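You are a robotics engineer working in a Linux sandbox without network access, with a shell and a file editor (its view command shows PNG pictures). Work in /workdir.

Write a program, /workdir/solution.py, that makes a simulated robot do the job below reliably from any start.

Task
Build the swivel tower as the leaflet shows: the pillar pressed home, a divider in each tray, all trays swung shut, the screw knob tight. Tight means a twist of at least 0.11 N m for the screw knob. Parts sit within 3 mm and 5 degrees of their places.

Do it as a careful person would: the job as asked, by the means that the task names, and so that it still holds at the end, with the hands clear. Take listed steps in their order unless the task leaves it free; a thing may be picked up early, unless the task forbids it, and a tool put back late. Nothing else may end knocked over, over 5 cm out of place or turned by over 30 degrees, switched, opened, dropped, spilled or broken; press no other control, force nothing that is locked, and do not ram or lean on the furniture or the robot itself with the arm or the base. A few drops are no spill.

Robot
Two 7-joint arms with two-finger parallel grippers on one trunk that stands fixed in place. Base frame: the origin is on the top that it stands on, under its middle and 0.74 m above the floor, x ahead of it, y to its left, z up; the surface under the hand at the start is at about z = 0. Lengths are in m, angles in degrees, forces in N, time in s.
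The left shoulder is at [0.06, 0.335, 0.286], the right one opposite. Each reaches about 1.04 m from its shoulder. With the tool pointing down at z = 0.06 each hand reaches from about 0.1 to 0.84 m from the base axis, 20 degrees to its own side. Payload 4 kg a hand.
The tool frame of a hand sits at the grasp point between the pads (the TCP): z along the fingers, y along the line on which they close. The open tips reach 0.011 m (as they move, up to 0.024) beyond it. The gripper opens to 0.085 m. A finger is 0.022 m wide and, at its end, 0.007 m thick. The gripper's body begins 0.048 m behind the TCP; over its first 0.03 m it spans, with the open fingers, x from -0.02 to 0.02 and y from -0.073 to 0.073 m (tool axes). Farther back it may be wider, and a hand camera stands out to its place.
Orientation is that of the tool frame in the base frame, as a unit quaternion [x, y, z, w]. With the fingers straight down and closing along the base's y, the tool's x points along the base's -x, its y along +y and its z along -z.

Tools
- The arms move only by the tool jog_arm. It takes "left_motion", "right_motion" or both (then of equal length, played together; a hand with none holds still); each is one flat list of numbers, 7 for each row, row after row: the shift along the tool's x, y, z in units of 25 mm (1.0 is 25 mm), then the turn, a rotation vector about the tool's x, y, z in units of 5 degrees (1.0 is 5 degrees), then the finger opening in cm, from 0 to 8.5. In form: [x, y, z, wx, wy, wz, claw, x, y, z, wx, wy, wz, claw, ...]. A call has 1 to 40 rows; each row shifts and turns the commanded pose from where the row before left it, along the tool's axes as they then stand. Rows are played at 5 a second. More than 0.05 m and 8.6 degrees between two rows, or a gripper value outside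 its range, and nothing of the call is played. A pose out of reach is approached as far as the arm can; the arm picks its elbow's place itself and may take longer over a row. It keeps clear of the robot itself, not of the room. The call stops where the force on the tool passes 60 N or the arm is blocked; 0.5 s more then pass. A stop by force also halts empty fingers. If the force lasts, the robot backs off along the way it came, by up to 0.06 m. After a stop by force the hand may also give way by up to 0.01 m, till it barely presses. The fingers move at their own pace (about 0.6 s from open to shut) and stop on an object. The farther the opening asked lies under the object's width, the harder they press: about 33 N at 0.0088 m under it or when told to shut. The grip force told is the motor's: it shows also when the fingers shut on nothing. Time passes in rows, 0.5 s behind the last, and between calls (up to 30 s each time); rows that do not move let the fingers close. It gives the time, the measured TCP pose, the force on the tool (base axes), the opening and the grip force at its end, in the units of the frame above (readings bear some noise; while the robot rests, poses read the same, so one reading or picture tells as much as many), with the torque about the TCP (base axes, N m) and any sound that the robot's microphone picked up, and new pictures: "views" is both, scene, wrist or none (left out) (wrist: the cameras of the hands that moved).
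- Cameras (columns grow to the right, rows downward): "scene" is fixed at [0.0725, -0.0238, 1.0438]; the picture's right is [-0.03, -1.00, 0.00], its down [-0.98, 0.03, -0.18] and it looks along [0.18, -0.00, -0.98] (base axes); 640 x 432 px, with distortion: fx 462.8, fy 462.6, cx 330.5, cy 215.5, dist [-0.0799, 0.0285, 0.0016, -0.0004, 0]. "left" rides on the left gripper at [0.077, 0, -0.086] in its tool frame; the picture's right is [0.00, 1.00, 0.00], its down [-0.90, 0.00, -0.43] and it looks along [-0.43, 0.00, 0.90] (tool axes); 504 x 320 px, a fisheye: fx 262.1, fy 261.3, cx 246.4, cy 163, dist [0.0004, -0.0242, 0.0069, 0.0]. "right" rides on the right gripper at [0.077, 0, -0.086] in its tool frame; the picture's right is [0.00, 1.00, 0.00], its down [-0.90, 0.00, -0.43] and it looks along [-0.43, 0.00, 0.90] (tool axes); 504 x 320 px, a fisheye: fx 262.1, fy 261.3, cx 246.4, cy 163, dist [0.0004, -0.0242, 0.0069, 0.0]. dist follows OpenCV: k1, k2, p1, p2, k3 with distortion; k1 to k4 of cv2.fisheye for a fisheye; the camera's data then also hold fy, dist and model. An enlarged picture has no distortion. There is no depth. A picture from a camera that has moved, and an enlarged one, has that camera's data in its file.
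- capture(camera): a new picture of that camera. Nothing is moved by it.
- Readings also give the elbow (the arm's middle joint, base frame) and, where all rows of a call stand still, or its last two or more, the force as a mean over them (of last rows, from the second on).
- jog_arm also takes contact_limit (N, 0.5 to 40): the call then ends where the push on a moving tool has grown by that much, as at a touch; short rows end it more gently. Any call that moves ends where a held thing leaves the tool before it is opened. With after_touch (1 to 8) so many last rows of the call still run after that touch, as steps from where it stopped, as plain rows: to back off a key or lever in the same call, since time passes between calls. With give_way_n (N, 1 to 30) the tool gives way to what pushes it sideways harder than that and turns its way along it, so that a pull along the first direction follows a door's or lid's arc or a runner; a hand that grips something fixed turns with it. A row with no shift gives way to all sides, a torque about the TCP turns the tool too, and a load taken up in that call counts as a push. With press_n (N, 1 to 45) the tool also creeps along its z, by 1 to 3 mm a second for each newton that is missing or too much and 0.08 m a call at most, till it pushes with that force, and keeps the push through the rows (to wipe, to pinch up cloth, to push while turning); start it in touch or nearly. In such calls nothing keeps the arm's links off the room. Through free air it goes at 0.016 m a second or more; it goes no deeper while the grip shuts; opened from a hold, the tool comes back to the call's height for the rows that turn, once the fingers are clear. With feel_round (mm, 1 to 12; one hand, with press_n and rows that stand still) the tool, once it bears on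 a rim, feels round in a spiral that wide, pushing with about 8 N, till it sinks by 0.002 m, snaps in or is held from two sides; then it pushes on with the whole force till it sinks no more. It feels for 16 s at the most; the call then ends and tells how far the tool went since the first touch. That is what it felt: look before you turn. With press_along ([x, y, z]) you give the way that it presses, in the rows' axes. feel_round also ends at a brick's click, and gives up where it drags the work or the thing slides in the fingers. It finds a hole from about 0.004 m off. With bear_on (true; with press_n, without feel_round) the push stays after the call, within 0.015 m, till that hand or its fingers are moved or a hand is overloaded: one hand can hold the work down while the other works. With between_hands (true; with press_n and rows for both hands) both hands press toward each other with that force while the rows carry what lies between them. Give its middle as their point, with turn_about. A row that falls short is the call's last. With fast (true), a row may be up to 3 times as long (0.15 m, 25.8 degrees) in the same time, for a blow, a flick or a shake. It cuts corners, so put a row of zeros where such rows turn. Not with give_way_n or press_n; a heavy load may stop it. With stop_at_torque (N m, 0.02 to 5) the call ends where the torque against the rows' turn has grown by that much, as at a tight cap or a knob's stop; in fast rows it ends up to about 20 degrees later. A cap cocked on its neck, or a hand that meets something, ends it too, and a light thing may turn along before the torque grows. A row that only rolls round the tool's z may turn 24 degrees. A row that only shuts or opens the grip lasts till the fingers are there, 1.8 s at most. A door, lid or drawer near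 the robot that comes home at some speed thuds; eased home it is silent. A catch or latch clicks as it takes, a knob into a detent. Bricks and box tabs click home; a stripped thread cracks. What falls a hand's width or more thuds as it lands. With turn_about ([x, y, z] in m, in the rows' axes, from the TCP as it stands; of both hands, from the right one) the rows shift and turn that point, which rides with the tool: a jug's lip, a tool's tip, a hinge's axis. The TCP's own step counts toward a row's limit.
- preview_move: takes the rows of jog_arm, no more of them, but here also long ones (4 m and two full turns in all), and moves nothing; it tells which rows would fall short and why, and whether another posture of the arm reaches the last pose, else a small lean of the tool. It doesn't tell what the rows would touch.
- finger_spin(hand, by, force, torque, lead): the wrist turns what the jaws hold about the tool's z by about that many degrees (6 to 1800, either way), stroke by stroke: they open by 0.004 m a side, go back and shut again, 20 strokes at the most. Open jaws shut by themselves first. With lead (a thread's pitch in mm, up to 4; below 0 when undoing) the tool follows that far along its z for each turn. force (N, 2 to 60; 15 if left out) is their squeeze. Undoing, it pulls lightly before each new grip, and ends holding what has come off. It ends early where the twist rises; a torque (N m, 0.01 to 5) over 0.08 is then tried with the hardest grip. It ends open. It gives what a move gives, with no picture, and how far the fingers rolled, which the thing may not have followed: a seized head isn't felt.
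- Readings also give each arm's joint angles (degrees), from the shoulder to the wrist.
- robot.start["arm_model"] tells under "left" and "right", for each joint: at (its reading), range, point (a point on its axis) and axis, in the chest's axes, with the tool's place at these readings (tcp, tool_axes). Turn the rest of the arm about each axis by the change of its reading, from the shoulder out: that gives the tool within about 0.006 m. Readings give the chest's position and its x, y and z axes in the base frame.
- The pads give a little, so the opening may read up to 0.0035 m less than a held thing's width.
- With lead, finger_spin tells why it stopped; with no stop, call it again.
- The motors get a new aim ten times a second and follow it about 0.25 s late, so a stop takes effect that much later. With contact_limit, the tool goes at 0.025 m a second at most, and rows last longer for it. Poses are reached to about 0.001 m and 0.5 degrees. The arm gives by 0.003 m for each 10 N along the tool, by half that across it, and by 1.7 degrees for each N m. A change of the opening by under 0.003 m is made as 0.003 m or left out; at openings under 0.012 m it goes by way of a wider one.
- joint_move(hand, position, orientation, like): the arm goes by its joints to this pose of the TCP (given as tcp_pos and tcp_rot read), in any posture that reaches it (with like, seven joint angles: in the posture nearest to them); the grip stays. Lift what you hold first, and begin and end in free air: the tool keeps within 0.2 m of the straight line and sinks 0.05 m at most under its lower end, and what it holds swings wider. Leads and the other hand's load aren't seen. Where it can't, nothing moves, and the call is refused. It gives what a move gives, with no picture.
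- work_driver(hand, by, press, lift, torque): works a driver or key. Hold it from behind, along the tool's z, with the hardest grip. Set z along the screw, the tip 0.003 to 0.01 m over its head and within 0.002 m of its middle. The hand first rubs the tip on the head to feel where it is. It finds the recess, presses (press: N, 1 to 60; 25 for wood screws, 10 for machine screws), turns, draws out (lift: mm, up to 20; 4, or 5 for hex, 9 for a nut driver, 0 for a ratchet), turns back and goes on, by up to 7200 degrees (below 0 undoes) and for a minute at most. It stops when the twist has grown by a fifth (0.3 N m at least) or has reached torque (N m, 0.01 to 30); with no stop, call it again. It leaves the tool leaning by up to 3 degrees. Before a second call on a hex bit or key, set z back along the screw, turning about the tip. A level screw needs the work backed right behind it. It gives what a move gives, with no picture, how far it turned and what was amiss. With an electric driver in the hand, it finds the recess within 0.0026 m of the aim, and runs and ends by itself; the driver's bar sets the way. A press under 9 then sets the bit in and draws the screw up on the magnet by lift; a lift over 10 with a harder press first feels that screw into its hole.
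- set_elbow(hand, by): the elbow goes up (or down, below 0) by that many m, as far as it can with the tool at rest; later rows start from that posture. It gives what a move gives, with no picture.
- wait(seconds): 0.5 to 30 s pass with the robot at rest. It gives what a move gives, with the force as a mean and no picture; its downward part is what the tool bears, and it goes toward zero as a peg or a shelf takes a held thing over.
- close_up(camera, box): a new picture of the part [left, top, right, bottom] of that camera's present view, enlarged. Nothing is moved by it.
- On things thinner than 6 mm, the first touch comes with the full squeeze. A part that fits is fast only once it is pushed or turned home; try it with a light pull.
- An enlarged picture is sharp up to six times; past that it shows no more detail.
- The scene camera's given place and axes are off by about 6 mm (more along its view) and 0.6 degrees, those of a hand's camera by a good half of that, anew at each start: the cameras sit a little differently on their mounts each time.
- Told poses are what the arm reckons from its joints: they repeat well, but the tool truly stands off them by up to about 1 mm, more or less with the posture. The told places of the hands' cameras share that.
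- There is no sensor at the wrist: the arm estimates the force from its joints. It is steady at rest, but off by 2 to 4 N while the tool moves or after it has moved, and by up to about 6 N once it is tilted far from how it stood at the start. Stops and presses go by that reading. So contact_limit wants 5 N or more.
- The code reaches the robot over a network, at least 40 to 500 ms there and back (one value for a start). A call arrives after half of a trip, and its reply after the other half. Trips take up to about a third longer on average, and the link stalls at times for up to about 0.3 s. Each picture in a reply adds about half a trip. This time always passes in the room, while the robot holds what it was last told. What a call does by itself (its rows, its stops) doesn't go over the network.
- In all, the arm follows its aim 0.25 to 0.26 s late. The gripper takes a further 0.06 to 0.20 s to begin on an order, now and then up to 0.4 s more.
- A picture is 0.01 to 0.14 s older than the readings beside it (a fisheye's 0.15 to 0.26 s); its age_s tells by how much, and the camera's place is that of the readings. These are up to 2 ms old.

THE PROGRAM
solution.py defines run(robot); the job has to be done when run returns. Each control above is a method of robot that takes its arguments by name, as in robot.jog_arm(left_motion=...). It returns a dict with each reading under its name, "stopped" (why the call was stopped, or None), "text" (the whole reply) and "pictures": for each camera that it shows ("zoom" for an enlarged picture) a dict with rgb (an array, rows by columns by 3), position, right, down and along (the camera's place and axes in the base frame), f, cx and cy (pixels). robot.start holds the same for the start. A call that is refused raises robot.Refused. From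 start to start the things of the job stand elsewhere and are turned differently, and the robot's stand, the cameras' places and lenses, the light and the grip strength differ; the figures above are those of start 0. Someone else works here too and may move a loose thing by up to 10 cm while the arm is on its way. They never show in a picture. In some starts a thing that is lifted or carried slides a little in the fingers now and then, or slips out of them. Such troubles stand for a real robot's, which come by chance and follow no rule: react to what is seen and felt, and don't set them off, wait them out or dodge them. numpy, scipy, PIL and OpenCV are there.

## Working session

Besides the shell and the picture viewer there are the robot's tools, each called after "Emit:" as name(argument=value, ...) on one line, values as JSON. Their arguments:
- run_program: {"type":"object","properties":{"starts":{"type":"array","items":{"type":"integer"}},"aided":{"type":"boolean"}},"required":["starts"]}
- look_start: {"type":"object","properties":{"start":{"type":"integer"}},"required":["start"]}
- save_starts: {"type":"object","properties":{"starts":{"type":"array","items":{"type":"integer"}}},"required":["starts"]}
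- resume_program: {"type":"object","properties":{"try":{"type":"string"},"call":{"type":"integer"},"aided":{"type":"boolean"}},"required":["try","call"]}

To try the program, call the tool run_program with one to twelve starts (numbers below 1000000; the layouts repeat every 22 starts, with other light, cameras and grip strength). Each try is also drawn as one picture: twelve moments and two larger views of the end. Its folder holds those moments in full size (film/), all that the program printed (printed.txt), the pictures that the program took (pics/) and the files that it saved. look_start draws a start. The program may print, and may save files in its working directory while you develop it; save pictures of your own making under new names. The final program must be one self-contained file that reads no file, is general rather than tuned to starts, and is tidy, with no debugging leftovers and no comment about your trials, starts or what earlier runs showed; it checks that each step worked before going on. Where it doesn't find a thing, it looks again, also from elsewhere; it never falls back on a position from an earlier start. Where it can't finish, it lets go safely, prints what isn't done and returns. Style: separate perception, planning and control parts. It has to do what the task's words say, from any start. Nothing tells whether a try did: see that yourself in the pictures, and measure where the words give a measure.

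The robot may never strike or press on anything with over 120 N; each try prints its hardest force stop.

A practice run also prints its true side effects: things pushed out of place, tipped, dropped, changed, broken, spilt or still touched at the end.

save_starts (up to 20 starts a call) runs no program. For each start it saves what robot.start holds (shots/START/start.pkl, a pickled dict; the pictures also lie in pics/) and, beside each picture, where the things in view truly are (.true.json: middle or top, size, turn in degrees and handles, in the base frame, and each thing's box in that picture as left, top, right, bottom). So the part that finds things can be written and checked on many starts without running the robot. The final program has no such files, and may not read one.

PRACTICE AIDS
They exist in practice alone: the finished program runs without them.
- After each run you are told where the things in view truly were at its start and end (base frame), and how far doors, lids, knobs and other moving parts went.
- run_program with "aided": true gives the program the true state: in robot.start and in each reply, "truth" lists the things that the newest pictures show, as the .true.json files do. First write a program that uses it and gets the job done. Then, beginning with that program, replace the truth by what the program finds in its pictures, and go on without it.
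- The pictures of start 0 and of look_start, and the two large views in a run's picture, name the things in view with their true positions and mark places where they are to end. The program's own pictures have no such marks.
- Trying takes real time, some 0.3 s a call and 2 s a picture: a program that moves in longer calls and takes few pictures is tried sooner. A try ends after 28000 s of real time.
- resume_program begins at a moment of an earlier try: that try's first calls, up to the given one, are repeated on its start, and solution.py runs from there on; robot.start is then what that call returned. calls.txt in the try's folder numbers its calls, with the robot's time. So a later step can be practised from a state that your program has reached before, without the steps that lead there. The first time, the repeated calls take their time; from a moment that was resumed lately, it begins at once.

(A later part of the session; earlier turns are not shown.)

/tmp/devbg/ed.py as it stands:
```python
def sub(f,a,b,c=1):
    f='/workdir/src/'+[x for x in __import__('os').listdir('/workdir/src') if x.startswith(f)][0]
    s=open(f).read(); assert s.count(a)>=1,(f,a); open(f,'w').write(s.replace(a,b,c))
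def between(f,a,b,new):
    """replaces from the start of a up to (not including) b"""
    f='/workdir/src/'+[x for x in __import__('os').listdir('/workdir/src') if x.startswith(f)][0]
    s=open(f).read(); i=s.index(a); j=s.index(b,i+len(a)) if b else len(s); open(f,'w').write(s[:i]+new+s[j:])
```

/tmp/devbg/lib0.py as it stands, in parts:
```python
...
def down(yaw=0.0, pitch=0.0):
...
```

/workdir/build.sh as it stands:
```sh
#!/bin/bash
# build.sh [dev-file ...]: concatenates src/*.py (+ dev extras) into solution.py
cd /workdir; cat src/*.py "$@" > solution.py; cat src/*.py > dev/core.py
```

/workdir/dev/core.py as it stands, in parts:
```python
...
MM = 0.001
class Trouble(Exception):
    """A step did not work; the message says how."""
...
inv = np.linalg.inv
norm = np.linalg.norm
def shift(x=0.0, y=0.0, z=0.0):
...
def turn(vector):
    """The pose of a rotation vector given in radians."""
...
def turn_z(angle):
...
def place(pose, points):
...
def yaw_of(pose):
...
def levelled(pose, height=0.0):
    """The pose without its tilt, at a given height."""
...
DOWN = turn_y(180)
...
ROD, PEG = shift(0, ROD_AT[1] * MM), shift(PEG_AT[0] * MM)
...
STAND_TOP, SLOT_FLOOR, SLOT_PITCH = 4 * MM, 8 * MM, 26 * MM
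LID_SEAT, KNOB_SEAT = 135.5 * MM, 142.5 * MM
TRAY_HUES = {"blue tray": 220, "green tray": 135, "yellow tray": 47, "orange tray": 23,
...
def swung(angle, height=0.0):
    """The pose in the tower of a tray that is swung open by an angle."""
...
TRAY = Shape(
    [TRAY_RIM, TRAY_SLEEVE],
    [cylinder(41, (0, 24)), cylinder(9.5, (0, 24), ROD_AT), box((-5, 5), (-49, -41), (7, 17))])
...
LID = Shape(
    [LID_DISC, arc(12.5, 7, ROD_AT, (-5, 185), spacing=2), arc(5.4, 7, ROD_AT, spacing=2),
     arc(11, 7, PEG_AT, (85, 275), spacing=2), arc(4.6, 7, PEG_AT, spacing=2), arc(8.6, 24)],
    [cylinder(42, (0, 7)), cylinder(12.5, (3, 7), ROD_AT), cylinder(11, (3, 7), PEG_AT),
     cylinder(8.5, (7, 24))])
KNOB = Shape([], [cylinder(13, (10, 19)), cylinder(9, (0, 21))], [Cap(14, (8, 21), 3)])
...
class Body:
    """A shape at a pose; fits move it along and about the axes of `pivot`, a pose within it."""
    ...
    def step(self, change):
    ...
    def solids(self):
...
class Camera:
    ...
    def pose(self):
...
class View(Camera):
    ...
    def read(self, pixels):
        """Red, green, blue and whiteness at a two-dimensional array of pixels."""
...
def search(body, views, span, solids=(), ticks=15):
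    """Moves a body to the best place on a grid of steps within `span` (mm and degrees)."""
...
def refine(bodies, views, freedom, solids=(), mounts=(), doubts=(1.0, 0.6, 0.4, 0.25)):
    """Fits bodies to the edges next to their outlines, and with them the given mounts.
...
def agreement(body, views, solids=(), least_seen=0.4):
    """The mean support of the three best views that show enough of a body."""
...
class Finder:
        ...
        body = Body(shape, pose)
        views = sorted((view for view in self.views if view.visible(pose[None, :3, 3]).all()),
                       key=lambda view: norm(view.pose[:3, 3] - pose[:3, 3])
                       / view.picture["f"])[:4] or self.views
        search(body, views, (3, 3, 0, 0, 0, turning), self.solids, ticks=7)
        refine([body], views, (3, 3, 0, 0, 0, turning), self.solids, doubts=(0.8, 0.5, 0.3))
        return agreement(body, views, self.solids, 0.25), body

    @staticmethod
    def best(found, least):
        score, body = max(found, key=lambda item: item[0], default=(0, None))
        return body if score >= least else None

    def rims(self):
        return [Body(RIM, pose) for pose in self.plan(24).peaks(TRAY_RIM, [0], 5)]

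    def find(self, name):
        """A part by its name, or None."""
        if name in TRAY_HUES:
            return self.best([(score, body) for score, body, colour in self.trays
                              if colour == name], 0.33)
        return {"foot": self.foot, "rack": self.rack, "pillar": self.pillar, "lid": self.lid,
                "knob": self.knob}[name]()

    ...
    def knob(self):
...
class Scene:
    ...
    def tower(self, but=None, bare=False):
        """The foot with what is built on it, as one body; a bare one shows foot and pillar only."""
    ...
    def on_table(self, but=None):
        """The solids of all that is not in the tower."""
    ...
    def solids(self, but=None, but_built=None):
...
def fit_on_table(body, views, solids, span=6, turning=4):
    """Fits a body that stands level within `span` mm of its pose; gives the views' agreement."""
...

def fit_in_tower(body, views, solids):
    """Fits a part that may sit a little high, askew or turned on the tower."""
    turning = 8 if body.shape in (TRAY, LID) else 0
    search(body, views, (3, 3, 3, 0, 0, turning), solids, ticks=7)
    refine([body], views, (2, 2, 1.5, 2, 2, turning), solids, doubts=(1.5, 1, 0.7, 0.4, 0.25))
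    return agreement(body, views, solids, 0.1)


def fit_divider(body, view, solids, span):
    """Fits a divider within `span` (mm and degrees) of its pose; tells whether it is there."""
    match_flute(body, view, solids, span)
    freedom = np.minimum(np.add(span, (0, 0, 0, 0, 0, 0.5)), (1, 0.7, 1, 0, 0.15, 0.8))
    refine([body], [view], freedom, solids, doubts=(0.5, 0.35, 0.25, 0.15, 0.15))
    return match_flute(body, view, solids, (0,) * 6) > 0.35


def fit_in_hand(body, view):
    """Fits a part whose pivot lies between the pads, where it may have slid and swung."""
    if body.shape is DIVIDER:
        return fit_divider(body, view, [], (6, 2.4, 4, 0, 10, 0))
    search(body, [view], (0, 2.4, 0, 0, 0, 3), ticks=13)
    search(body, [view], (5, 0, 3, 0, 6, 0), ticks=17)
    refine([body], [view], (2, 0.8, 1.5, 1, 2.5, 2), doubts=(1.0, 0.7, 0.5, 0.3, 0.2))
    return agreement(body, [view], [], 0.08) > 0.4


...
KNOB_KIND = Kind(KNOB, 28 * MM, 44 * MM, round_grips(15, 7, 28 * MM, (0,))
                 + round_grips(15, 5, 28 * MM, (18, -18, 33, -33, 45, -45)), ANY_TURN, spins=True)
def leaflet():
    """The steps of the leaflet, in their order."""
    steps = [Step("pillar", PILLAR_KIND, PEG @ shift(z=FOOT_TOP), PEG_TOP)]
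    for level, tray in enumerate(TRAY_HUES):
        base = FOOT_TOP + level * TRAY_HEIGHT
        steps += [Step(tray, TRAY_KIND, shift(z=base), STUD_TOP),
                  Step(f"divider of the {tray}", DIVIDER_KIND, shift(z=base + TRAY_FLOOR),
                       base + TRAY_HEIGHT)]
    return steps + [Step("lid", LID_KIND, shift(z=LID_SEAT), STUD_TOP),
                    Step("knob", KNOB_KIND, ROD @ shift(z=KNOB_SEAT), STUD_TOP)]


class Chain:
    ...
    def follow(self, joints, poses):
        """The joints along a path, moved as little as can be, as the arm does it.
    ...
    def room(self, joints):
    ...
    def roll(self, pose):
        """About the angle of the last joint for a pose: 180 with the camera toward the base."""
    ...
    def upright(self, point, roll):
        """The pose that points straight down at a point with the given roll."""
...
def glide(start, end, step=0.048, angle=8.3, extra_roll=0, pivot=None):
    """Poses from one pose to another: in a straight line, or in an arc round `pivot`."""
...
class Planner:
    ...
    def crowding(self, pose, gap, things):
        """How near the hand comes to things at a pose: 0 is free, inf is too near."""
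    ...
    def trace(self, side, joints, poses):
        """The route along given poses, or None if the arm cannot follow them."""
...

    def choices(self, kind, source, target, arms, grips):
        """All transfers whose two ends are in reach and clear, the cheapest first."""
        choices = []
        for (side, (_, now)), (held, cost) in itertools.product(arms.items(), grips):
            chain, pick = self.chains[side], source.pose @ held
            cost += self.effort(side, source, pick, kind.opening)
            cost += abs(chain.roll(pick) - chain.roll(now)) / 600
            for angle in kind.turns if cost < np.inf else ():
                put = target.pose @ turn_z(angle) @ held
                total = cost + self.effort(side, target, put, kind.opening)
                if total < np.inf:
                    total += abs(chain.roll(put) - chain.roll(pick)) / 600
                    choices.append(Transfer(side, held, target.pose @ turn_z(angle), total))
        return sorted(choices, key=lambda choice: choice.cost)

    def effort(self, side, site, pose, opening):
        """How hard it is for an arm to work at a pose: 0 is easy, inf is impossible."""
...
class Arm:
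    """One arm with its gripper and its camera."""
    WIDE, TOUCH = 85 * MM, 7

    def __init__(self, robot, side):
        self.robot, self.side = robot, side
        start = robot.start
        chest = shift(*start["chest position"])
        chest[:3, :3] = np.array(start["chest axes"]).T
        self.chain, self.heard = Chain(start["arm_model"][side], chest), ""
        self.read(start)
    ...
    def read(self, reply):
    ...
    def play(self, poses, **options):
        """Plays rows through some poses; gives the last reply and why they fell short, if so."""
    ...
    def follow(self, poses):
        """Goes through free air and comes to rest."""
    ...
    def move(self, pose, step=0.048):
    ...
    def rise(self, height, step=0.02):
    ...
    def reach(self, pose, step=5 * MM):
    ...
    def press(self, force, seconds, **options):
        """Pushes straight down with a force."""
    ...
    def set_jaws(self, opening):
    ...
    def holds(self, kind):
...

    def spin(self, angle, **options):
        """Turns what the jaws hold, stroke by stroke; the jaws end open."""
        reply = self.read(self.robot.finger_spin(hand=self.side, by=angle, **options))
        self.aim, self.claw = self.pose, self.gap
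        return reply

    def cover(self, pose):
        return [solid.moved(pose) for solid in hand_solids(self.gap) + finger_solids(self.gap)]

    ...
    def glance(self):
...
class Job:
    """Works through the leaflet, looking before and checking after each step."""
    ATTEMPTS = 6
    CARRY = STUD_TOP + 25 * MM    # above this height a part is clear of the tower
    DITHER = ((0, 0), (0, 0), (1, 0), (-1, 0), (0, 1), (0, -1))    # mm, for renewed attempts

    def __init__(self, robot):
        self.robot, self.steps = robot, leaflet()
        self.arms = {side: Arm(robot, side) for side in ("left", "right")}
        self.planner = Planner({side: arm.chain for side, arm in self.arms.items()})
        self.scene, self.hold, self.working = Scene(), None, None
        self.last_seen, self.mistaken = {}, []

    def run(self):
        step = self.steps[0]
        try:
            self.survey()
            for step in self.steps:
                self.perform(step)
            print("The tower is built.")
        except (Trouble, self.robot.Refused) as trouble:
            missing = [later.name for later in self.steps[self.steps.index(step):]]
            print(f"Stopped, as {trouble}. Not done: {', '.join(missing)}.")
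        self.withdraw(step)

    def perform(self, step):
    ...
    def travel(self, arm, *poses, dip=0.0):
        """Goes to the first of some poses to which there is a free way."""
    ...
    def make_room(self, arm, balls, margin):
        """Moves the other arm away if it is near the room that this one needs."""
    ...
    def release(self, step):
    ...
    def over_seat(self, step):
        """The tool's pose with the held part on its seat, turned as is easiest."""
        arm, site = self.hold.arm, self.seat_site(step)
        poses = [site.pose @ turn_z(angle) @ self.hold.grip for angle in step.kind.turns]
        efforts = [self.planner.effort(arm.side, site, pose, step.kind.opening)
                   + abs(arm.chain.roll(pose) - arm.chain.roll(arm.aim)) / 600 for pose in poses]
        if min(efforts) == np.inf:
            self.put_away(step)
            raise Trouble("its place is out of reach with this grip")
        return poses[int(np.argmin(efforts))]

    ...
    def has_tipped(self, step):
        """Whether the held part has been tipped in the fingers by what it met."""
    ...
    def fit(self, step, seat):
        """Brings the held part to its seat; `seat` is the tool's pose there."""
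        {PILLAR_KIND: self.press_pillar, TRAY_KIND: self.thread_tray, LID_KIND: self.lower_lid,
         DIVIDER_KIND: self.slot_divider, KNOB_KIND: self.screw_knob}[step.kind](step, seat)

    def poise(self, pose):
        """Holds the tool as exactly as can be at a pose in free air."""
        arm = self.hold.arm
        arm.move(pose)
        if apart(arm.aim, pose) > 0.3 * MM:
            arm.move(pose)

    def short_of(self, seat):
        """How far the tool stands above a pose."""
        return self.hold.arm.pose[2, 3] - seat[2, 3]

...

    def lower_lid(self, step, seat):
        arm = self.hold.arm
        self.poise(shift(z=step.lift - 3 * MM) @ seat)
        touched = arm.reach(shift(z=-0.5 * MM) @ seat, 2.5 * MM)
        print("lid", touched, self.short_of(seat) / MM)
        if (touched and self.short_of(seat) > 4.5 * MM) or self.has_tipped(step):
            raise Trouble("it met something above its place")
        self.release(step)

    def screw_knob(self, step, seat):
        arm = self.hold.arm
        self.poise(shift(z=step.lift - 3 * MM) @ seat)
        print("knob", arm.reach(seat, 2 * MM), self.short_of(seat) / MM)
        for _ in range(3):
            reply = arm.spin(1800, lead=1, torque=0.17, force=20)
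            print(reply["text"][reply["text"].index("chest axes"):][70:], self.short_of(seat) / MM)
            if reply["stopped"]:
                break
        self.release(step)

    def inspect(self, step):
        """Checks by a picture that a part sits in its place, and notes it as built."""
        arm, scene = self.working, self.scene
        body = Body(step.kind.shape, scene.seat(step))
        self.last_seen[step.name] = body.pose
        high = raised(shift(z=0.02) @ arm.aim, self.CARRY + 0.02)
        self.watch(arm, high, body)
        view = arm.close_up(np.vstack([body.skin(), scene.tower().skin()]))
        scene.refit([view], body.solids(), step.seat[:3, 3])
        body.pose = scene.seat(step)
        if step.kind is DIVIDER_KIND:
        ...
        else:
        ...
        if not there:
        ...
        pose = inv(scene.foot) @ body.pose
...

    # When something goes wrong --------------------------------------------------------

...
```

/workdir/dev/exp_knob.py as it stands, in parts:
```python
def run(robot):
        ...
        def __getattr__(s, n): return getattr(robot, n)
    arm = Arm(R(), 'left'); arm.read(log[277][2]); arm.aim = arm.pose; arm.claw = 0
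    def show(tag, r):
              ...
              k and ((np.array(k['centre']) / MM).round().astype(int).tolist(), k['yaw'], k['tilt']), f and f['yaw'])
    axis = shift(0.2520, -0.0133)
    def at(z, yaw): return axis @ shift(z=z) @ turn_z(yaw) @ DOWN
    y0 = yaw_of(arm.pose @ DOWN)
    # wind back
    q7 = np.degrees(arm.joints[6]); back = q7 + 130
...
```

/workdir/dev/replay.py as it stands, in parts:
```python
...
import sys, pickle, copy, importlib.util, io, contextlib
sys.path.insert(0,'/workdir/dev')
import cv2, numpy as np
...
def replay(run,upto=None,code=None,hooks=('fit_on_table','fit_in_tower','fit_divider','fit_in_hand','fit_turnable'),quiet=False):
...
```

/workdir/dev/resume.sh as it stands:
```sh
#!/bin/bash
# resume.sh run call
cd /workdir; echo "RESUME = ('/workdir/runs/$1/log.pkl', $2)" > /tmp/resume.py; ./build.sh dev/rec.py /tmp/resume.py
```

Emit:
resume_program(try="011_start0", call=278, aided=true)

```text
start 0: the program crashed; ended at 488 s after 1 calls; force stops 0; side effects: tower knob is still touched; picture: runs/012_start0/film.png
truly, at the start (base frame, m): tower foot middle [0.259, -0.058, 0.076], turned 17.0 degrees; blue round tray middle [0.276, -0.271, 0.012], turned -22.0 degrees; white divider middle [0.48, -0.233, 0.018], turned 0.0 degrees; green round tray middle [0.207, 0.213, 0.012], turned -80.0 degrees; white divider middle [0.48, -0.259, 0.018], turned 0.0 degrees; yellow round tray middle [0.396, -0.148, 0.012], turned -1.0 degrees; white divider middle [0.48, -0.285, 0.018], turned 0.0 degrees; orange round tray middle [0.266, 0.096, 0.012], turned -78.0 degrees; white divider middle [0.48, -0.311, 0.018], turned 0.0 degrees; red round tray middle [0.449, 0.125, 0.012], turned 102.0 degrees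; white divider middle [0.48, -0.337, 0.018], turned 0.0 degrees; tower lid middle [0.419, -0.006, 0.012], turned -77.0 degrees; white pillar middle [0.475, -0.13, 0.068], turned -90.0 degrees; screw knob middle [0.379, -0.297, 0.011], turned 85.0 degrees; leaflet middle [0.639, -0.09, 0.133], turned -90.0 degrees; jute twine reel middle [0.395, 0.215, 0.022], turned -90.0 degrees
truly, at the end (base frame, m): tower foot middle [0.258, -0.057, 0.076], turned 17.0 degrees; blue round tray middle [0.264, -0.058, 0.027], turned 16.0 degrees; green round tray middle [0.264, -0.058, 0.051], turned 16.0 degrees; yellow round tray middle [0.264, -0.058, 0.075], turned 16.0 degrees; orange round tray middle [0.265, -0.057, 0.099], turned 17.0 degrees; red round tray middle [0.265, -0.057, 0.123], turned 17.0 degrees; white divider middle [0.266, -0.064, 0.124], turned 17.0 degrees; tower lid middle [0.254, -0.056, 0.148], turned 16.0 degrees; white pillar middle [0.219, -0.078, 0.08], turned -58.0 degrees; screw knob middle [0.251, -0.013, 0.173], turned 88.0 degrees; sloping panel middle [0.355, -0.437, 0.043], turned -90.0 degrees; jute twine reel middle [0.395, 0.215, 0.022], turned -90.0 degrees; sloping panel middle [0.355, -0.471, 0.043], turned -90.0 degrees; yellow pot lid middle [0.49, -0.448, 0.013], turned -90.0 degrees; sloping panel middle [0.355, -0.505, 0.043], turned -90.0 degrees; sloping panel middle [0.355, -0.539, 0.043], turned -90.0 degrees
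Traceback (most recent call last):
  File "solution.py", line 2133, in run
    arm.follow([at(0.19, y0 + a) for a in np.linspace(0, back, int(abs(back) / 23) + 2)[1:]])
    ~~~~~~~~~~^^^^^^^^^^^^^^^^^^^^^^^^^^^^^^^^^^^^^^^^^^^^^^^^^^^^^^^^^^^^^^^^^^^^^^^^^^^^^^^
  File "solution.py", line 1505, in follow
    short = self.play([*poses, poses[-1]])[1]
            ~~~~~~~~~^^^^^^^^^^^^^^^^^^^^^
  File "solution.py", line 1490, in play
    reply = self.robot.jog_arm(**{f"{self.side}_motion": self.rows(part)}, **options)
Refused: row 1 steps farther than a row can; nothing moved
```

```bash
cd /workdir && python - <<'E'
s=open('dev/exp_knob.py').read()
i=s.index("    # wind back")
s=s[:i]+'''    def roll(a, **kw):
        n = int(np.ceil(abs(a) / 23))
        return arm.play([arm.aim @ turn_z(a * (k + 1) / n) for k in range(n)], **kw)
    arm.move(at(0.19, y0))
    q7 = np.degrees(arm.joints[6])
    r, _ = roll(-(q7 + 130)); show('wound', r)
    r, _ = arm.play(glide(arm.aim, shift(z=-0.012) @ arm.aim, 0.002), contact_limit=6); show('touch', r)
    for stroke in range(9):
        y0 = yaw_of(arm.pose @ DOWN)
        try:
            r, short = roll(260, stop_at_torque=0.12, press_n=8)
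        except robot.Refused as e:
            print(e); r, short = arm.play([arm.aim @ turn_z(8 * k) for k in range(1, 33)], stop_at_torque=0.12, press_n=8)
        show('turn', r)
        if short and stroke > 5: break
        arm.claw = 0.038; arm.aim = arm.pose
        r, _ = arm.play([arm.aim]); show('open', r)
        arm.aim = arm.pose
        back = (y0 - yaw_of(arm.pose @ DOWN)) % 360
        r, _ = roll(-back); show('back', r)
        arm.claw = 0; r, _ = arm.play([arm.aim]); show('grip', r)
'''
open('dev/exp_knob.py','w').write(s)
E
./build.sh dev/rec.py dev/exp_knob.py
```

```text
(no output)
```

Emit:
resume_program(try="011_start0", call=278, aided=true)

```text
start 0: the program ran to its end; ended at 551 s after 28 calls; force stops 0; side effects: tower knob is still touched; picture: runs/013_start0/film.png
truly, at the start (base frame, m): tower foot middle [0.259, -0.058, 0.076], turned 17.0 degrees; blue round tray middle [0.276, -0.271, 0.012], turned -22.0 degrees; white divider middle [0.48, -0.233, 0.018], turned 0.0 degrees; green round tray middle [0.207, 0.213, 0.012], turned -80.0 degrees; white divider middle [0.48, -0.259, 0.018], turned 0.0 degrees; yellow round tray middle [0.396, -0.148, 0.012], turned -1.0 degrees; white divider middle [0.48, -0.285, 0.018], turned 0.0 degrees; orange round tray middle [0.266, 0.096, 0.012], turned -78.0 degrees; white divider middle [0.48, -0.311, 0.018], turned 0.0 degrees; red round tray middle [0.449, 0.125, 0.012], turned 102.0 degrees; white divider middle [0.48, -0.337, 0.018], turned 0.0 degrees; tower lid middle [0.419, -0.006, 0.012], turned -77.0 degrees; white pillar middle [0.475, -0.13, 0.068], turned -90.0 degrees; screw knob middle [0.379, -0.297, 0.011], turned 85.0 degrees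; leaflet middle [0.639, -0.09, 0.133], turned -90.0 degrees; jute twine reel middle [0.395, 0.215, 0.022], turned -90.0 degrees
truly, at the end (base frame, m): tower foot middle [0.257, -0.052, 0.076], turned 16.0 degrees; blue round tray middle [0.264, -0.053, 0.027], turned 15.0 degrees; green round tray middle [0.264, -0.053, 0.051], turned 15.0 degrees; yellow round tray middle [0.264, -0.053, 0.075], turned 15.0 degrees; orange round tray middle [0.265, -0.053, 0.099], turned 16.0 degrees; red round tray middle [0.265, -0.053, 0.123], turned 16.0 degrees; tower lid middle [0.254, -0.051, 0.148], turned 16.0 degrees; white pillar middle [0.218, -0.073, 0.08], turned -59.0 degrees; screw knob middle [0.252, -0.009, 0.158], turned 99.0 degrees; jute twine reel middle [0.395, 0.215, 0.022], turned -90.0 degrees; sloping panel middle [0.355, -0.437, 0.043], turned -90.0 degrees; sloping panel middle [0.355, -0.471, 0.043], turned -90.0 degrees; yellow pot lid middle [0.49, -0.448, 0.013], turned -90.0 degrees; sloping panel middle [0.355, -0.505, 0.043], turned -90.0 degrees; sloping panel middle [0.355, -0.539, 0.043], turned -90.0 degrees; orange pot lid middle [0.49, -0.528, 0.013], turned -90.0 degrees
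8 q3 86 q7 -69 g38.4 F [0.4, -0.1, -0.1] Tz -0.24   ([252, -11, 159], -88.0, 0) 15.0
grip t506.0 [252.0, -10.9, 180.9] 58 q3 86 q7 -69 g28.0 F [0.8, 0.7, -0.4] Tz -0.22   ([252, -10, 160], -88.0, 0) 15.0
turn t519.1 [251.8, -10.6, 178.8] 158 q3 8 q7 145 g27.2 F [0.1, 4.4, 6.4] Tz -0.26   ([252, -11, 159], 21.0, 0) 15.0
open t520.6 [251.3, -10.4, 178.8] 157 q3 8 q7 145 g38.4 F [0.5, 0.1, -0.9] Tz -0.22   ([252, -11, 159], 20.0, 0) 16.0
back t525.3 [252.3, -11.8, 175.4] 58 q3 84 q7 -70 g38.4 F [-0.7, -0.3, -1.1] Tz -0.15   ([252, -11, 159], 20.0, 0) 16.0
grip t526.4 [251.8, -11.1, 176.3] 58 q3 84 q7 -70 g27.7 F [-0.4, 0.8, 0.2] Tz -0.18   ([252, -11, 159], 20.0, 0) 16.0
turn t533.8 [251.9, -10.6, 173.9] 158 q3 6 q7 144 g27.2 F [-0.7, 5.0, 6.5] Tz -0.19   ([252, -11, 158], 116.0, 0) 15.0
open t535.3 [252.0, -10.8, 174.0] 158 q3 6 q7 144 g38.1 F [0.0, -0.1, -0.4] Tz -0.16   ([252, -10, 158], 116.0, 0) 15.0
back t540.0 [251.8, -11.6, 171.0] 58 q3 80 q7 -72 g38.1 F [1.7, -1.1, -0.7] Tz -0.4   ([252, -10, 158], 116.0, 0) 15.0
grip t541.2 [251.6, -11.7, 170.8] 57 q3 80 q7 -72 g27.7 F [1.3, -1.2, -0.8] Tz -0.43   ([252, -10, 158], 116.0, 0) 15.0
turn t542.3 [251.5, -11.6, 170.8] 54 q3 79 q7 -70 g27.7 F [-0.2, 1.2, -1.5] Tz -0.27 stopped in row 1 (left hand): the torque grew by the amount asked; the commanded pose is n  ([252, -10, 158], 113.0, 0) 16.0
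open t543.4 [251.5, -11.7, 170.8] 54 q3 79 q7 -70 g37.5 F [0.3, 0.6, -1.8] Tz -0.26   ([252, -10, 158], 113.0, 0) 16.0
back t544.2 [251.4, -11.5, 170.7] 57 q3 80 q7 -72 g37.5 F [0.4, 0.7, -0.9] Tz -0.36   ([252, -10, 158], 113.0, 0) 16.0
grip t545.3 [251.5, -11.5, 170.8] 57 q3 80 q7 -72 g27.7 F [0.6, 0.3, -0.5] Tz -0.36   ([252, -10, 158], 113.0, 0) 16.0
turn t546.5 [251.0, -10.9, 170.4] 51 q3 78 q7 -68 g27.7 F [0.9, 0.5, -0.2] Tz -0.35 stopped in row 1 (left hand): the torque grew by the amount asked; the commanded pose is n  ([251, -10, 158], 106.0, 0) 16.0
open t547.7 [251.1, -11.0, 170.5] 51 q3 78 q7 -68 g38.4 F [1.3, -0.8, -1.1] Tz -0.34   ([251, -10, 158], 106.0, 0) 16.0
back t548.6 [251.2, -11.2, 170.7] 57 q3 79 q7 -72 g38.4 F [-0.7, -0.9, -1.8] Tz -0.35   ([251, -10, 158], 106.0, 0) 16.0
grip t549.9 [251.1, -11.1, 170.9] 57 q3 79 q7 -73 g27.2 F [-1.1, 1.3, -1.1] Tz -0.34   ([252, -10, 158], 106.0, 0) 16.0
turn t551.1 [251.0, -10.6, 170.8] 50 q3 77 q7 -67 g27.2 F [-0.2, 1.2, -1.2] Tz -0.47 stopped in row 1 (left hand): the torque grew by the amount asked; the commanded pose is n  ([252, -9, 158], 99.0, 0) 16.0
```

```bash
cd /workdir && head -12 runs/013_start0/printed.txt | cut -c1-250; head -8 runs/013_start0/calls.txt; tail -30 runs/013_start0/calls.txt | head -10
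```

```text
wound t493.3 [252.2, -13.2, 190.1] 58 q3 88 q7 -69 g27.2 F [-0.4, 0.4, 0.5] Tz -0.28   ([252, -13, 169], -21.0, 0) 17.0
touch t495.6 [251.4, -13.6, 180.9] 58 q3 84 q7 -71 g27.2 F [-0.6, 0.4, 1.8] Tz -0.28 stopped in row 7 (left hand): the force on the tool changed by as much as was asked; the c  ([251, -13, 160], -20.0, 0) 16.0
turn t497.3 [252.5, -12.0, 180.4] 29 q3 76 q7 -48 g27.2 F [0.6, 1.0, -0.4] Tz -0.15 stopped in row 2 (left hand): the torque grew by the amount asked; the commanded pose is n  ([253, -11, 160], -48.0, 0) 15.0
open t498.4 [252.4, -12.3, 180.4] 29 q3 76 q7 -48 g38.4 F [0.5, -0.1, -0.6] Tz -0.14   ([253, -11, 160], -48.0, 0) 15.0
back t499.5 [252.0, -12.1, 180.8] 58 q3 83 q7 -71 g38.4 F [0.5, 0.4, -1.2] Tz -0.21   ([253, -11, 160], -48.0, 0) 15.0
grip t500.5 [252.5, -11.9, 180.8] 58 q3 83 q7 -71 g27.2 F [1.5, 1.3, -0.3] Tz -0.22   ([253, -11, 160], -48.0, 0) 15.0
turn t502.6 [251.7, -11.3, 180.7] 18 q3 71 q7 -40 g27.2 F [0.5, 1.2, -0.9] Tz -0.18 stopped in row 3 (left hand): the torque grew by the amount asked; the commanded pose is n  ([252, -11, 159], -88.0, 0) 15.0
open t503.6 [251.7, -11.4, 180.7] 18 q3 71 q7 -40 g38.4 F [1.4, 0.1, -1.2] Tz -0.19   ([252, -11, 159], -88.0, 0) 15.0
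back t504.9 [251.7, -11.2, 180.4] 58 q3 86 q7 -69 g38.4 F [0.4, -0.1, -0.1] Tz -0.24   ([252, -11, 159], -88.0, 0) 15.0
grip t506.0 [252.0, -10.9, 180.9] 58 q3 86 q7 -69 g28.0 F [0.8, 0.7, -0.4] Tz -0.22   ([252, -10, 160], -88.0, 0) 15.0
turn t519.1 [251.8, -10.6, 178.8] 158 q3 8 q7 145 g27.2 F [0.1, 4.4, 6.4] Tz -0.26   ([252, -11, 159], 21.0, 0) 15.0
open t520.6 [251.3, -10.4, 178.8] 157 q3 8 q7 145 g38.4 F [0.5, 0.1, -0.9] Tz -0.22   ([252, -11, 159], 20.0, 0) 16.0
1 1.8 s jog_arm
2 1.9 s capture
3 2.3 s capture
4 5.5 s jog_arm
5 5.7 s capture
6 6.0 s capture
7 9.2 s jog_arm
8 9.3 s capture
277 486.3 s jog_arm
278 486.5 s close_up
279 489.0 s jog_arm
280 493.3 s jog_arm
281 495.6 s jog_arm
282 497.3 s jog_arm
283 498.4 s jog_arm
284 499.5 s jog_arm
285 500.5 s jog_arm
286 502.6 s jog_arm
```

```bash
cd /workdir && python - <<'E'
s=open('dev/exp_knob.py').read()
i=s.index("    axis = shift")
s=s[:i].replace("log[277][2]","log[285][2]").replace("arm.claw = 0\n","arm.claw = 0.044\n")+'''    def roll(a, step=23, **kw):
        n = int(np.ceil(abs(a) / step))
        return arm.play([arm.aim @ turn_z(a * (k + 1) / n) for k in range(n)], **kw)
    axis = shift(0.2485, -0.012)
    def at(z, yaw): return axis @ shift(z=z) @ turn_z(yaw) @ DOWN
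    y0 = yaw_of(arm.pose @ DOWN)
    arm.move(at(0.21, y0))
    q7 = np.degrees(arm.joints[6])
    r, _ = roll(-(q7 + 100)); show('wound', r)
    y0 = yaw_of(arm.aim @ DOWN)
    for stroke in range(3):
        arm.move(at(0.1755, y0), 0.01)
        arm.claw = 0; r, _ = arm.play([arm.aim]); show('grip', r)
        r, _ = arm.play([arm.aim] * 8, press_n=12); show('press', r)
        for k in range(12):
            r, _ = arm.play([arm.aim @ turn_z(7), arm.aim @ turn_z(14)] + [arm.aim @ turn_z(20)] * 3, press_n=12); show('turn', r)
        arm.claw = 0.044; r, _ = arm.play([arm.aim]); show('open', r)
        arm.aim = arm.pose
        r, _ = roll(-240); show('back', r); arm.aim = arm.pose
'''
open('dev/exp_knob.py','w').write(s)
E
./build.sh dev/rec.py dev/exp_knob.py
```

```text
(no output)
```

Emit:
resume_program(try="011_start0", call=285, aided=true)

```text
start 0: the program ran to its end; ended at 785 s after 53 calls; force stops 0; side effects: none; picture: runs/014_start0/film.png
truly, at the start (base frame, m): tower foot middle [0.259, -0.058, 0.076], turned 17.0 degrees; blue round tray middle [0.276, -0.271, 0.012], turned -22.0 degrees; white divider middle [0.48, -0.233, 0.018], turned 0.0 degrees; green round tray middle [0.207, 0.213, 0.012], turned -80.0 degrees; white divider middle [0.48, -0.259, 0.018], turned 0.0 degrees; yellow round tray middle [0.396, -0.148, 0.012], turned -1.0 degrees; white divider middle [0.48, -0.285, 0.018], turned 0.0 degrees; orange round tray middle [0.266, 0.096, 0.012], turned -78.0 degrees; white divider middle [0.48, -0.311, 0.018], turned 0.0 degrees; red round tray middle [0.449, 0.125, 0.012], turned 102.0 degrees; white divider middle [0.48, -0.337, 0.018], turned 0.0 degrees; tower lid middle [0.419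, -0.006, 0.012], turned -77.0 degrees; white pillar middle [0.475, -0.13, 0.068], turned -90.0 degrees; screw knob middle [0.379, -0.297, 0.011], turned 85.0 degrees; leaflet middle [0.639, -0.09, 0.133], turned -90.0 degrees; jute twine reel middle [0.395, 0.215, 0.022], turned -90.0 degrees
truly, at the end (base frame, m): tower foot middle [0.291, 0.089, 0.076], turned 92.0 degrees; blue round tray middle [0.294, 0.095, 0.027], turned 92.0 degrees; green round tray middle [0.294, 0.095, 0.051], turned 92.0 degrees; yellow round tray middle [0.294, 0.096, 0.075], turned 93.0 degrees; orange round tray middle [0.293, 0.101, 0.099], turned 99.0 degrees; white divider middle [0.299, 0.103, 0.1], turned 99.0 degrees; red round tray middle [0.292, 0.107, 0.123], turned 106.0 degrees; tower lid middle [0.289, 0.086, 0.148], turned 92.0 degrees; white pillar middle [0.302, 0.046, 0.08], turned 18.0 degrees; screw knob middle [0.248, 0.094, 0.154], turned 164.0 degrees; jute twine reel middle [0.395, 0.215, 0.022], turned -90.0 degrees; sloping panel middle [0.355, -0.437, 0.043], turned -90.0 degrees; sloping panel middle [0.355, -0.471, 0.043], turned -90.0 degrees; yellow pot lid middle [0.49, -0.448, 0.013], turned -90.0 degrees; sloping panel middle [0.355, -0.505, 0.043], turned -90.0 degrees; sloping panel middle [0.355, -0.539, 0.043], turned -90.0 degrees
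   ([211, 52, 156], 178.0, 2) 106.0
turn t742.2 [248.2, -11.4, 52.5] -175 q3 6 q7 121 g0.0 F [-0.2, -0.1, 0.1] Tz -0.4   ([226, 85, 154], 161.0, 0) 89.0
turn t743.9 [248.0, -11.4, 32.9] 165 q3 0 q7 134 g0.0 F [-0.4, 0.2, 1.4] Tz -0.17   ([228, 81, 154], 163.0, 0) 92.0
turn t745.6 [247.2, -12.8, 25.0] 145 q3 -4 q7 145 g0.0 F [-3.0, -1.6, 5.6] Tz -0.04   ([242, 71, 154], 167.0, 0) 95.0
open t747.3 [247.0, -13.3, 24.9] 145 q3 -4 q7 145 g43.7 F [0.4, -2.3, -0.7] Tz -0.14   ([249, 87, 154], 168.0, 0) 96.0
back t751.2 [248.7, -11.9, 22.5] 25 q3 68 q7 -23 g44.0 F [0.6, -0.3, -0.8] Tz -0.25   ([248, 94, 154], 164.0, 0) 92.0
grip t756.6 [248.4, -11.6, 176.2] 24 q3 82 q7 -39 g0.0 F [1.8, -0.4, -1.9] Tz -0.24   ([248, 94, 154], 164.0, 0) 92.0
press t758.9 [248.5, -11.3, 138.8] 24 q3 77 q7 -36 g0.0 F [0.8, -0.3, -0.8] Tz -0.3   ([248, 94, 154], 164.0, 0) 92.0
turn t760.6 [247.9, -11.3, 115.7] 4 q3 69 q7 -17 g0.0 F [0.8, 0.2, -0.9] Tz -0.24   ([248, 94, 154], 164.0, 0) 92.0
turn t762.3 [248.4, -11.3, 93.1] -15 q3 61 q7 1 g0.0 F [0.6, 0.4, 0.3] Tz -0.32   ([248, 94, 154], 164.0, 0) 92.0
turn t764.0 [248.2, -11.3, 70.0] -35 q3 52 q7 19 g0.0 F [0.3, -0.4, 0.5] Tz -0.18   ([248, 94, 154], 164.0, 0) 92.0
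turn t765.6 [248.1, -10.8, 47.7] -56 q3 43 q7 38 g0.0 F [1.1, -2.0, 0.1] Tz -0.15   ([248, 94, 154], 164.0, 0) 92.0
turn t767.3 [247.7, -11.5, 24.6] -76 q3 33 q7 56 g0.0 F [0.6, -0.6, -0.2] Tz -0.3   ([248, 94, 154], 164.0, 0) 92.0
turn t769.0 [246.1, -12.1, 24.2] -95 q3 28 q7 69 g0.0 F [-4.2, -0.7, 12.1] Tz -0.07   ([248, 94, 154], 164.0, 0) 92.0
turn t770.7 [246.9, -12.1, 24.1] -115 q3 22 q7 83 g0.0 F [-3.8, 2.2, 11.8] Tz -0.15   ([248, 94, 154], 164.0, 0) 92.0
turn t772.4 [246.9, -11.6, 24.1] -135 q3 16 q7 96 g0.0 F [-2.7, 1.6, 11.9] Tz -0.39   ([248, 94, 154], 164.0, 0) 92.0
turn t774.1 [248.1, -11.8, 24.2] -155 q3 10 q7 108 g0.0 F [-1.3, 3.5, 14.1] Tz -0.17   ([248, 94, 154], 164.0, 0) 92.0
turn t775.8 [248.6, -12.7, 24.2] -175 q3 4 q7 120 g0.0 F [-0.2, 1.8, 10.3] Tz -0.21   ([248, 94, 154], 164.0, 0) 92.0
turn t777.5 [248.4, -13.1, 24.1] 164 q3 -2 q7 133 g0.0 F [-2.4, 1.3, 12.7] Tz -0.22   ([248, 94, 154], 164.0, 0) 92.0
turn t779.2 [247.8, -14.1, 23.8] 145 q3 -8 q7 145 g0.0 F [-2.2, 0.4, 11.8] Tz -0.23   ([248, 94, 154], 164.0, 0) 92.0
open t780.9 [247.9, -13.9, 23.4] 145 q3 -8 q7 145 g44.0 F [0.1, -0.6, -1.5] Tz -0.31   ([248, 94, 154], 164.0, 0) 92.0
back t784.7 [249.5, -12.4, 22.1] 25 q3 70 q7 -20 g44.5 F [1.9, 1.4, 8.1] Tz -0.32   ([248, 94, 154], 164.0, 0) 92.0
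```

```bash
cd /workdir && cat runs/014_start0/printed.txt | cut -c1-150 | head -32
```

```text
wound t688.3 [248.1, -12.0, 209.5] 25 q3 68 q7 -54 g44.0 F [0.2, -0.4, -0.8] Tz -0.27   ([248, -12, 154], 8.0, 0) -142.0
grip t691.3 [248.6, -11.9, 175.3] 25 q3 65 q7 -52 g27.2 F [-0.5, -1.2, 0.0] Tz -0.32   ([248, -12, 154], 8.0, 0) -142.0
press t693.6 [249.0, -12.3, 174.7] 25 q3 64 q7 -51 g27.2 F [-0.7, 1.5, 13.9] Tz -0.38   ([248, -13, 154], 8.0, 0) -142.0
turn t695.3 [249.1, -12.4, 174.6] 5 q3 58 q7 -36 g27.2 F [-0.9, 0.8, 13.6] Tz -0.2   ([248, -13, 154], -11.0, 0) -142.0
turn t697.0 [249.1, -12.6, 174.4] -15 q3 52 q7 -20 g27.2 F [-1.7, 0.9, 13.7] Tz -0.38   ([248, -13, 154], -31.0, 0) -142.0
turn t698.6 [248.9, -12.7, 174.2] -35 q3 46 q7 -4 g27.2 F [0.1, 1.0, 10.3] Tz -0.19   ([248, -13, 154], -51.0, 0) -142.0
turn t700.3 [248.9, -13.0, 174.0] -55 q3 39 q7 13 g27.2 F [-2.0, 0.7, 12.8] Tz -0.03   ([248, -13, 154], -70.0, 0) -142.0
turn t702.0 [248.5, -13.2, 170.7] -75 q3 33 q7 30 g28.0 F [-0.7, 0.4, 10.7] Tz -0.14   ([248, -12, 154], -71.0, 0) -143.0
turn t703.7 [248.5, -13.2, 168.7] -94 q3 27 q7 47 g27.2 F [-1.1, 0.9, 12.7] Tz 0.01   ([248, -12, 154], -78.0, 0) -149.0
turn t705.4 [248.1, -13.1, 165.6] -115 q3 21 q7 64 g27.7 F [-1.9, 0.5, 11.0] Tz 0.0   ([248, -12, 154], -78.0, 0) -149.0
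turn t707.1 [248.3, -13.1, 165.3] -134 q3 15 q7 81 g27.2 F [-1.3, 0.5, 12.6] Tz 0.03   ([250, -11, 154], -88.0, 0) -159.0
turn t708.8 [245.9, -12.1, 165.1] -155 q3 9 q7 98 g27.7 F [-5.8, 1.6, 12.8] Tz -0.06   ([250, -9, 154], -91.0, 1) -163.0
turn t710.5 [245.6, -9.5, 165.8] -174 q3 4 q7 115 g27.2 F [-6.9, 4.9, 13.4] Tz 0.08   ([253, -9, 154], -100.0, 3) -172.0
turn t712.1 [246.6, -8.6, 166.8] 166 q3 -1 q7 131 g28.3 F [-4.1, 5.6, 12.2] Tz 0.0   ([254, -10, 154], -116.0, 8) 172.0
turn t713.9 [247.2, -7.7, 167.5] 146 q3 -7 q7 148 g29.7 F [-4.9, 6.7, 13.3] Tz 0.22   ([254, -12, 154], -134.0, 14) 155.0
open t716.3 [247.3, -5.1, 168.2] 146 q3 -7 q7 147 g44.5 F [1.2, 0.5, -1.9] Tz -0.23   ([259, -2, 154], -136.0, 2) 152.0
back t720.5 [248.7, -12.2, 162.5] 26 q3 80 q7 -42 g44.0 F [0.7, -1.7, -0.6] Tz -0.24   ([216, 26, 157], -158.0, 4) 130.0
grip t723.0 [248.4, -11.6, 175.9] 25 q3 81 q7 -40 g0.0 F [0.3, -0.2, -2.8] Tz -0.35   ([214, 23, 154], -164.0, 0) 125.0
press t725.3 [248.5, -11.8, 138.1] 25 q3 76 q7 -37 g0.0 F [-0.1, -0.5, 1.3] Tz -0.24   ([214, 23, 154], -164.0, 0) 125.0
turn t727.0 [248.1, -12.1, 123.3] 5 q3 69 q7 -20 g0.0 F [-1.7, -0.2, 6.5] Tz -0.2   ([214, 23, 154], -164.0, 0) 125.0
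turn t728.7 [246.0, -13.4, 121.7] -15 q3 63 q7 -4 g0.0 F [-3.7, -2.7, 10.6] Tz -0.15   ([214, 23, 154], -164.0, 0) 125.0
turn t730.4 [245.0, -13.8, 123.1] -35 q3 58 q7 11 g0.0 F [-7.5, -1.6, 12.8] Tz -0.27   ([218, 22, 156], -163.0, 1) 125.0
turn t732.1 [245.7, -12.8, 121.8] -55 q3 51 q7 27 g0.0 F [-5.4, -0.5, 10.6] Tz -0.19   ([216, 18, 155], -162.0, 1) 126.0
turn t733.8 [246.1, -13.3, 123.0] -75 q3 45 q7 42 g0.0 F [-5.6, -0.7, 12.4] Tz -0.06   ([221, 13, 157], -163.0, 4) 125.0
turn t735.4 [248.2, -11.4, 106.0] -95 q3 36 q7 60 g0.0 F [0.3, 1.0, 0.9] Tz -0.33   ([215, 23, 154], -164.0, 0) 124.0
turn t737.1 [248.0, -12.2, 90.6] -115 q3 29 q7 76 g0.0 F [-0.7, -1.9, 2.6] Tz -0.17   ([212, 34, 154], -170.0, 0) 118.0
turn t738.8 [248.3, -11.3, 70.5] -135 q3 20 q7 93 g0.0 F [-0.1, -0.4, -0.8] Tz -0.28   ([207, 50, 154], -179.0, 0) 110.0
turn t740.5 [247.5, -12.6, 60.6] -155 q3 14 q7 106 g0.0 F [-4.0, 0.5, 11.8] Tz -0.12   ([211, 52, 156], 178.0, 2) 106.0
turn t742.2 [248.2, -11.4, 52.5] -175 q3 6 q7 121 g0.0 F [-0.2, -0.1, 0.1] Tz -0.4   ([226, 85, 154], 161.0, 0) 89.0
turn t743.9 [248.0, -11.4, 32.9] 165 q3 0 q7 134 g0.0 F [-0.4, 0.2, 1.4] Tz -0.17   ([228, 81, 154], 163.0, 0) 92.0
turn t745.6 [247.2, -12.8, 25.0] 145 q3 -4 q7 145 g0.0 F [-3.0, -1.6, 5.6] Tz -0.04   ([242, 71, 154], 167.0, 0) 95.0
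open t747.3 [247.0, -13.3, 24.9] 145 q3 -4 q7 145 g43.7 F [0.4, -2.3, -0.7] Tz -0.14   ([249, 87, 154], 168.0, 0) 96.0
```

```bash
cd /workdir
python - <<'E'
import sys; sys.path.insert(0,'dev')
from ed import *
sub('20','LID_SEAT, KNOB_SEAT = 135.5 * MM, 142.5 * MM',
 'LID_SEAT, THREAD_START, THREAD_END, THREAD_PITCH = 135.5 * MM, 149.3 * MM, 143.3 * MM, MM')
sub('40','ROD @ shift(z=KNOB_SEAT)','ROD @ shift(z=THREAD_START)')
sub('40','''    def choices(self, kind''','''    def roll_range(self, side, joints, pose, gap, things):
        """The least and the greatest roll that the tool can take on the spot, and their room."""
        chain, ends, balls = self.chains[side], [], [np.empty((0, 4))]
        for way in (-1, 1):
            at, roll = joints, chain.roll(pose)
            while way * roll < 120:
                rolled = chain.upright(pose[:3, 3], roll + 8 * way)
                route = self.crowding(rolled, gap, things) < np.inf and self.trace(side, at, [rolled])
                if not route:
                    break
                at, roll = route.joints, roll + 8 * way
                balls.append(route.balls)
            ends.append(roll)
        return *ends, np.vstack(balls)

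    def choices(self, kind''')
between('50','    def spin(self','    def cover(self','''    def twist(self, axis, angle, force):
        """Presses down and turns clockwise round an upright axis; tells if the torque stopped it."""
        angles = np.linspace(0, angle, int(np.ceil(angle / 8)) + 1)
        poses = [axis @ turn_z(-angle) @ inv(axis) @ self.aim for angle in (0, 0, 0, *angles)]
        short = self.play(poses, press_n=force, stop_at_torque=self.HARDEST_TWIST)[1]
        self.aim = self.pose
        if short and "torque" not in short:
            raise Trouble(f"the {self.side} arm fell short: {short}")
        return bool(short)

    def roll_to(self, roll):
        """Rolls the tool on the spot, the way that the last joint allows."""
        angle = roll - self.chain.roll(self.aim)
        shares = np.linspace(0, 1, int(abs(angle) / 20) + 2)[1:]
        self.follow([self.aim @ turn_z(share * angle) for share in shares])

''')
sub('50','WIDE, TOUCH = 85 * MM, 7','WIDE, TOUCH, HARDEST_TWIST = 85 * MM, 7, 0.4')
between('30','def fit_in_tower','def fit_divider','''def fit_in_tower(body, views, solids):
    """Fits a part that may sit a little high, askew or turned on the tower."""
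    turning, tipping = 8 * (body.shape in (TRAY, LID)), 2 * (body.shape is not KNOB)
    search(body, views, (3, 3, 3, 0, 0, turning), solids, ticks=7)
    refine([body], views, (2, 2, 1.5, tipping, tipping, turning), solids,
           doubts=(1.5, 1, 0.7, 0.4, 0.25))
    return agreement(body, views, solids, 0.1)


def fit_dragged(tower, view, solids):
    """The pose of a tower that may have been turned clockwise by its knob."""
    guesses = [Body(tower.shape, tower.pose @ swung(-angle), ROD) for angle in range(0, 33, 8)]
    return max(guesses, key=lambda guess: fit_on_table(guess, [view], solids, 3, 5)).pose


''')
sub('30','''    search(body, [view], (0, 2.4, 0, 0, 0, 3), ticks=13)
    search(body, [view], (5, 0, 3, 0, 6, 0), ticks=17)
    refine([body], [view], (2, 0.8, 1.5, 1, 2.5, 2), doubts=(1.0, 0.7, 0.5, 0.3, 0.2))
''','''    turns = np.array([1, 1, 1, 0, 0, 0]) if body.shape is KNOB else np.ones(6)
    search(body, [view], turns * (0, 2.4, 0, 0, 0, 3), ticks=13)
    search(body, [view], turns * (5, 0, 3, 0, 6, 0), ticks=17)
    refine([body], [view], turns * (2, 0.8, 1.5, 1, 2.5, 2), doubts=(1.0, 0.7, 0.5, 0.3, 0.2))
''')
between('60','    def lower_lid','    def inspect','''    def lower_lid(self, step, seat):
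        arm = self.hold.arm
        self.poise(shift(z=step.lift - 3 * MM) @ seat)
        touched = arm.reach(shift(z=-0.5 * MM) @ seat, 2.5 * MM)
        if (touched and self.short_of(seat) > 3 * MM) or self.has_tipped(step):
            raise Trouble("it met something above its place")
        self.release(step)

    def start_knob(self, step, seat):
        """Sets the knob on its thread and gives it a first turn."""
        arm = self.hold.arm
        self.poise(shift(z=step.lift - 3 * MM) @ seat)
        arm.reach(shift(z=-2 * MM) @ seat, 2 * MM)
        if self.short_of(seat) > 1.6 * MM:
            arm.press(8, 1, feel_round=3)
        if self.short_of(seat) > 1.6 * MM:
            raise Trouble("it did not go onto its thread")
        angle = self.roll_range(arm)[1] - arm.chain.roll(arm.pose)
        self.screwed += angle
        try:
            arm.twist(levelled(arm.pose @ inv(self.hold.grip)), angle, 6)
        finally:
            self.release(step)

''')
sub('60','KNOB_KIND: self.screw_knob','KNOB_KIND: self.start_knob')
sub('60','''    # When something goes wrong ---''','''    # Tightening the knob --------------------------------------------------------------

    def roll_range(self, arm):
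        """How far the tool can roll each way over the knob; makes room for that."""
        *ends, balls = self.planner.roll_range(arm.side, arm.joints, arm.aim, KNOB_KIND.opening,
                                               self.scene.solids("knob", "knob"))
        self.make_room(arm, balls, 0.02)
        return ends

    def over_knob(self, arm, roll, height=0.0):
        """The tool's pose round the knob, as far as that has been screwed down."""
        level = max(THREAD_START - THREAD_PITCH * self.screwed / 360, THREAD_END)
        grip = KNOB_KIND.grips[0][0]
        return arm.chain.upright(place(self.scene.foot @ ROD @ grip, (0, 0, -level - height)), roll)

    def tighten(self):
        """Screws the knob down until it has stood firm in two grips running."""
        arm, firm = self.working, 0
        arm.claw = KNOB_KIND.opening
        self.travel(arm, *(self.over_knob(arm, roll, 0.03) for roll in (0, -60, 60)), dip=0.03)
        arm.move(self.over_knob(arm, arm.chain.roll(arm.aim), 6 * MM))
        first, last = self.roll_range(arm)
        while firm < 2:
            if self.screwed > 1.6 * self.THREAD_ANGLE or last - first < 40:
                raise Trouble("it does not get tight")
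            arm.roll_to(first)
            self.poise(arm, self.over_knob(arm, first))
            arm.set_jaws(0)
            if not arm.holds(KNOB_KIND):
                raise Trouble(f"the fingers closed to {arm.gap / MM:.1f} mm")
            firm = firm + 1 if self.stroke(arm, last) else 0
            arm.set_jaws(KNOB_KIND.width + 12 * MM)
            arm.rise(9 * MM)

    def stroke(self, arm, last):
        """Turns the knob up to a roll, by small steps near the thread's end; tells if it is firm.

        The hand presses down, which keeps the tower still against twice the twist that is asked
        for.  At a firm knob the fingers slip and sink, or else the tower gives way and turns.
        """
        scene = self.scene
        while (room := last - arm.chain.roll(arm.pose)) > 15:
            angle = min(room, max(self.THREAD_ANGLE - 90 - self.screwed, 24))
            start, noted = arm.pose, scene.foot
            stopped = arm.twist(levelled(start), angle, 12)
            self.screwed += arm.chain.roll(arm.pose) - arm.chain.roll(start)
            scene.foot = levelled(fit_dragged(scene.tower(), arm.glance(), scene.on_table()))
            sunk = start[2, 3] - arm.pose[2, 3]
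            print(f"stroke {angle:.0f} {self.screwed:.0f} sunk {sunk/MM:.1f} tower {yaw_of(inv(noted) @ scene.foot):.1f} {stopped}")
            if stopped or sunk > (2 + angle / 120) * MM or yaw_of(inv(noted) @ scene.foot) < -5:
                return True
        return False

    # When something goes wrong ---''')
between('60','    def poise(self','    def short_of','''    @staticmethod
    def poise(arm, pose):
        """Holds the tool as exactly as can be at a pose in free air."""
        arm.move(pose)
        if norm(arm.aim[:3, 3] - pose[:3, 3]) > 0.3 * MM:
            arm.move(pose)

''')
import re
f='/workdir/src/60_job.py'; s=open(f).read()
s=re.sub(r'self\.poise\((?!arm)','self.poise(arm, ',s); open(f,'w').write(s)
sub('60','''                self.perform(step)
''','''                self.perform(step)
            self.tighten()
''')
sub('60','self.last_seen, self.mistaken = {}, []','self.last_seen, self.mistaken, self.screwed = {}, [], 0.0')
sub('60','''    DITHER =''','''    THREAD_ANGLE = 360 * (THREAD_START - THREAD_END) / THREAD_PITCH
    DITHER =''')
sub('60','''        efforts = [self.planner.effort(arm.side, site, pose, step.kind.opening)
                   + abs(arm.chain.roll(pose) - arm.chain.roll(arm.aim)) / 600 for pose in poses]
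''','''        roll, weight = (-75, 1 / 60) if step.kind.spins else (arm.chain.roll(arm.aim), 1 / 600)
        efforts = [self.planner.effort(arm.side, site, pose, step.kind.opening)
                   + weight * abs(arm.chain.roll(pose) - roll) for pose in poses]
''')
E
git status 2>/dev/null | head -3; dev/resume.sh 011_start0 274; python - <<'E'
import sys; sys.path.insert(0,'/workdir/dev')
from replay import *
m,job,robot,ev=replay('011_start0',274,code='/workdir/dev/core.py')
E
```

```text
end
```

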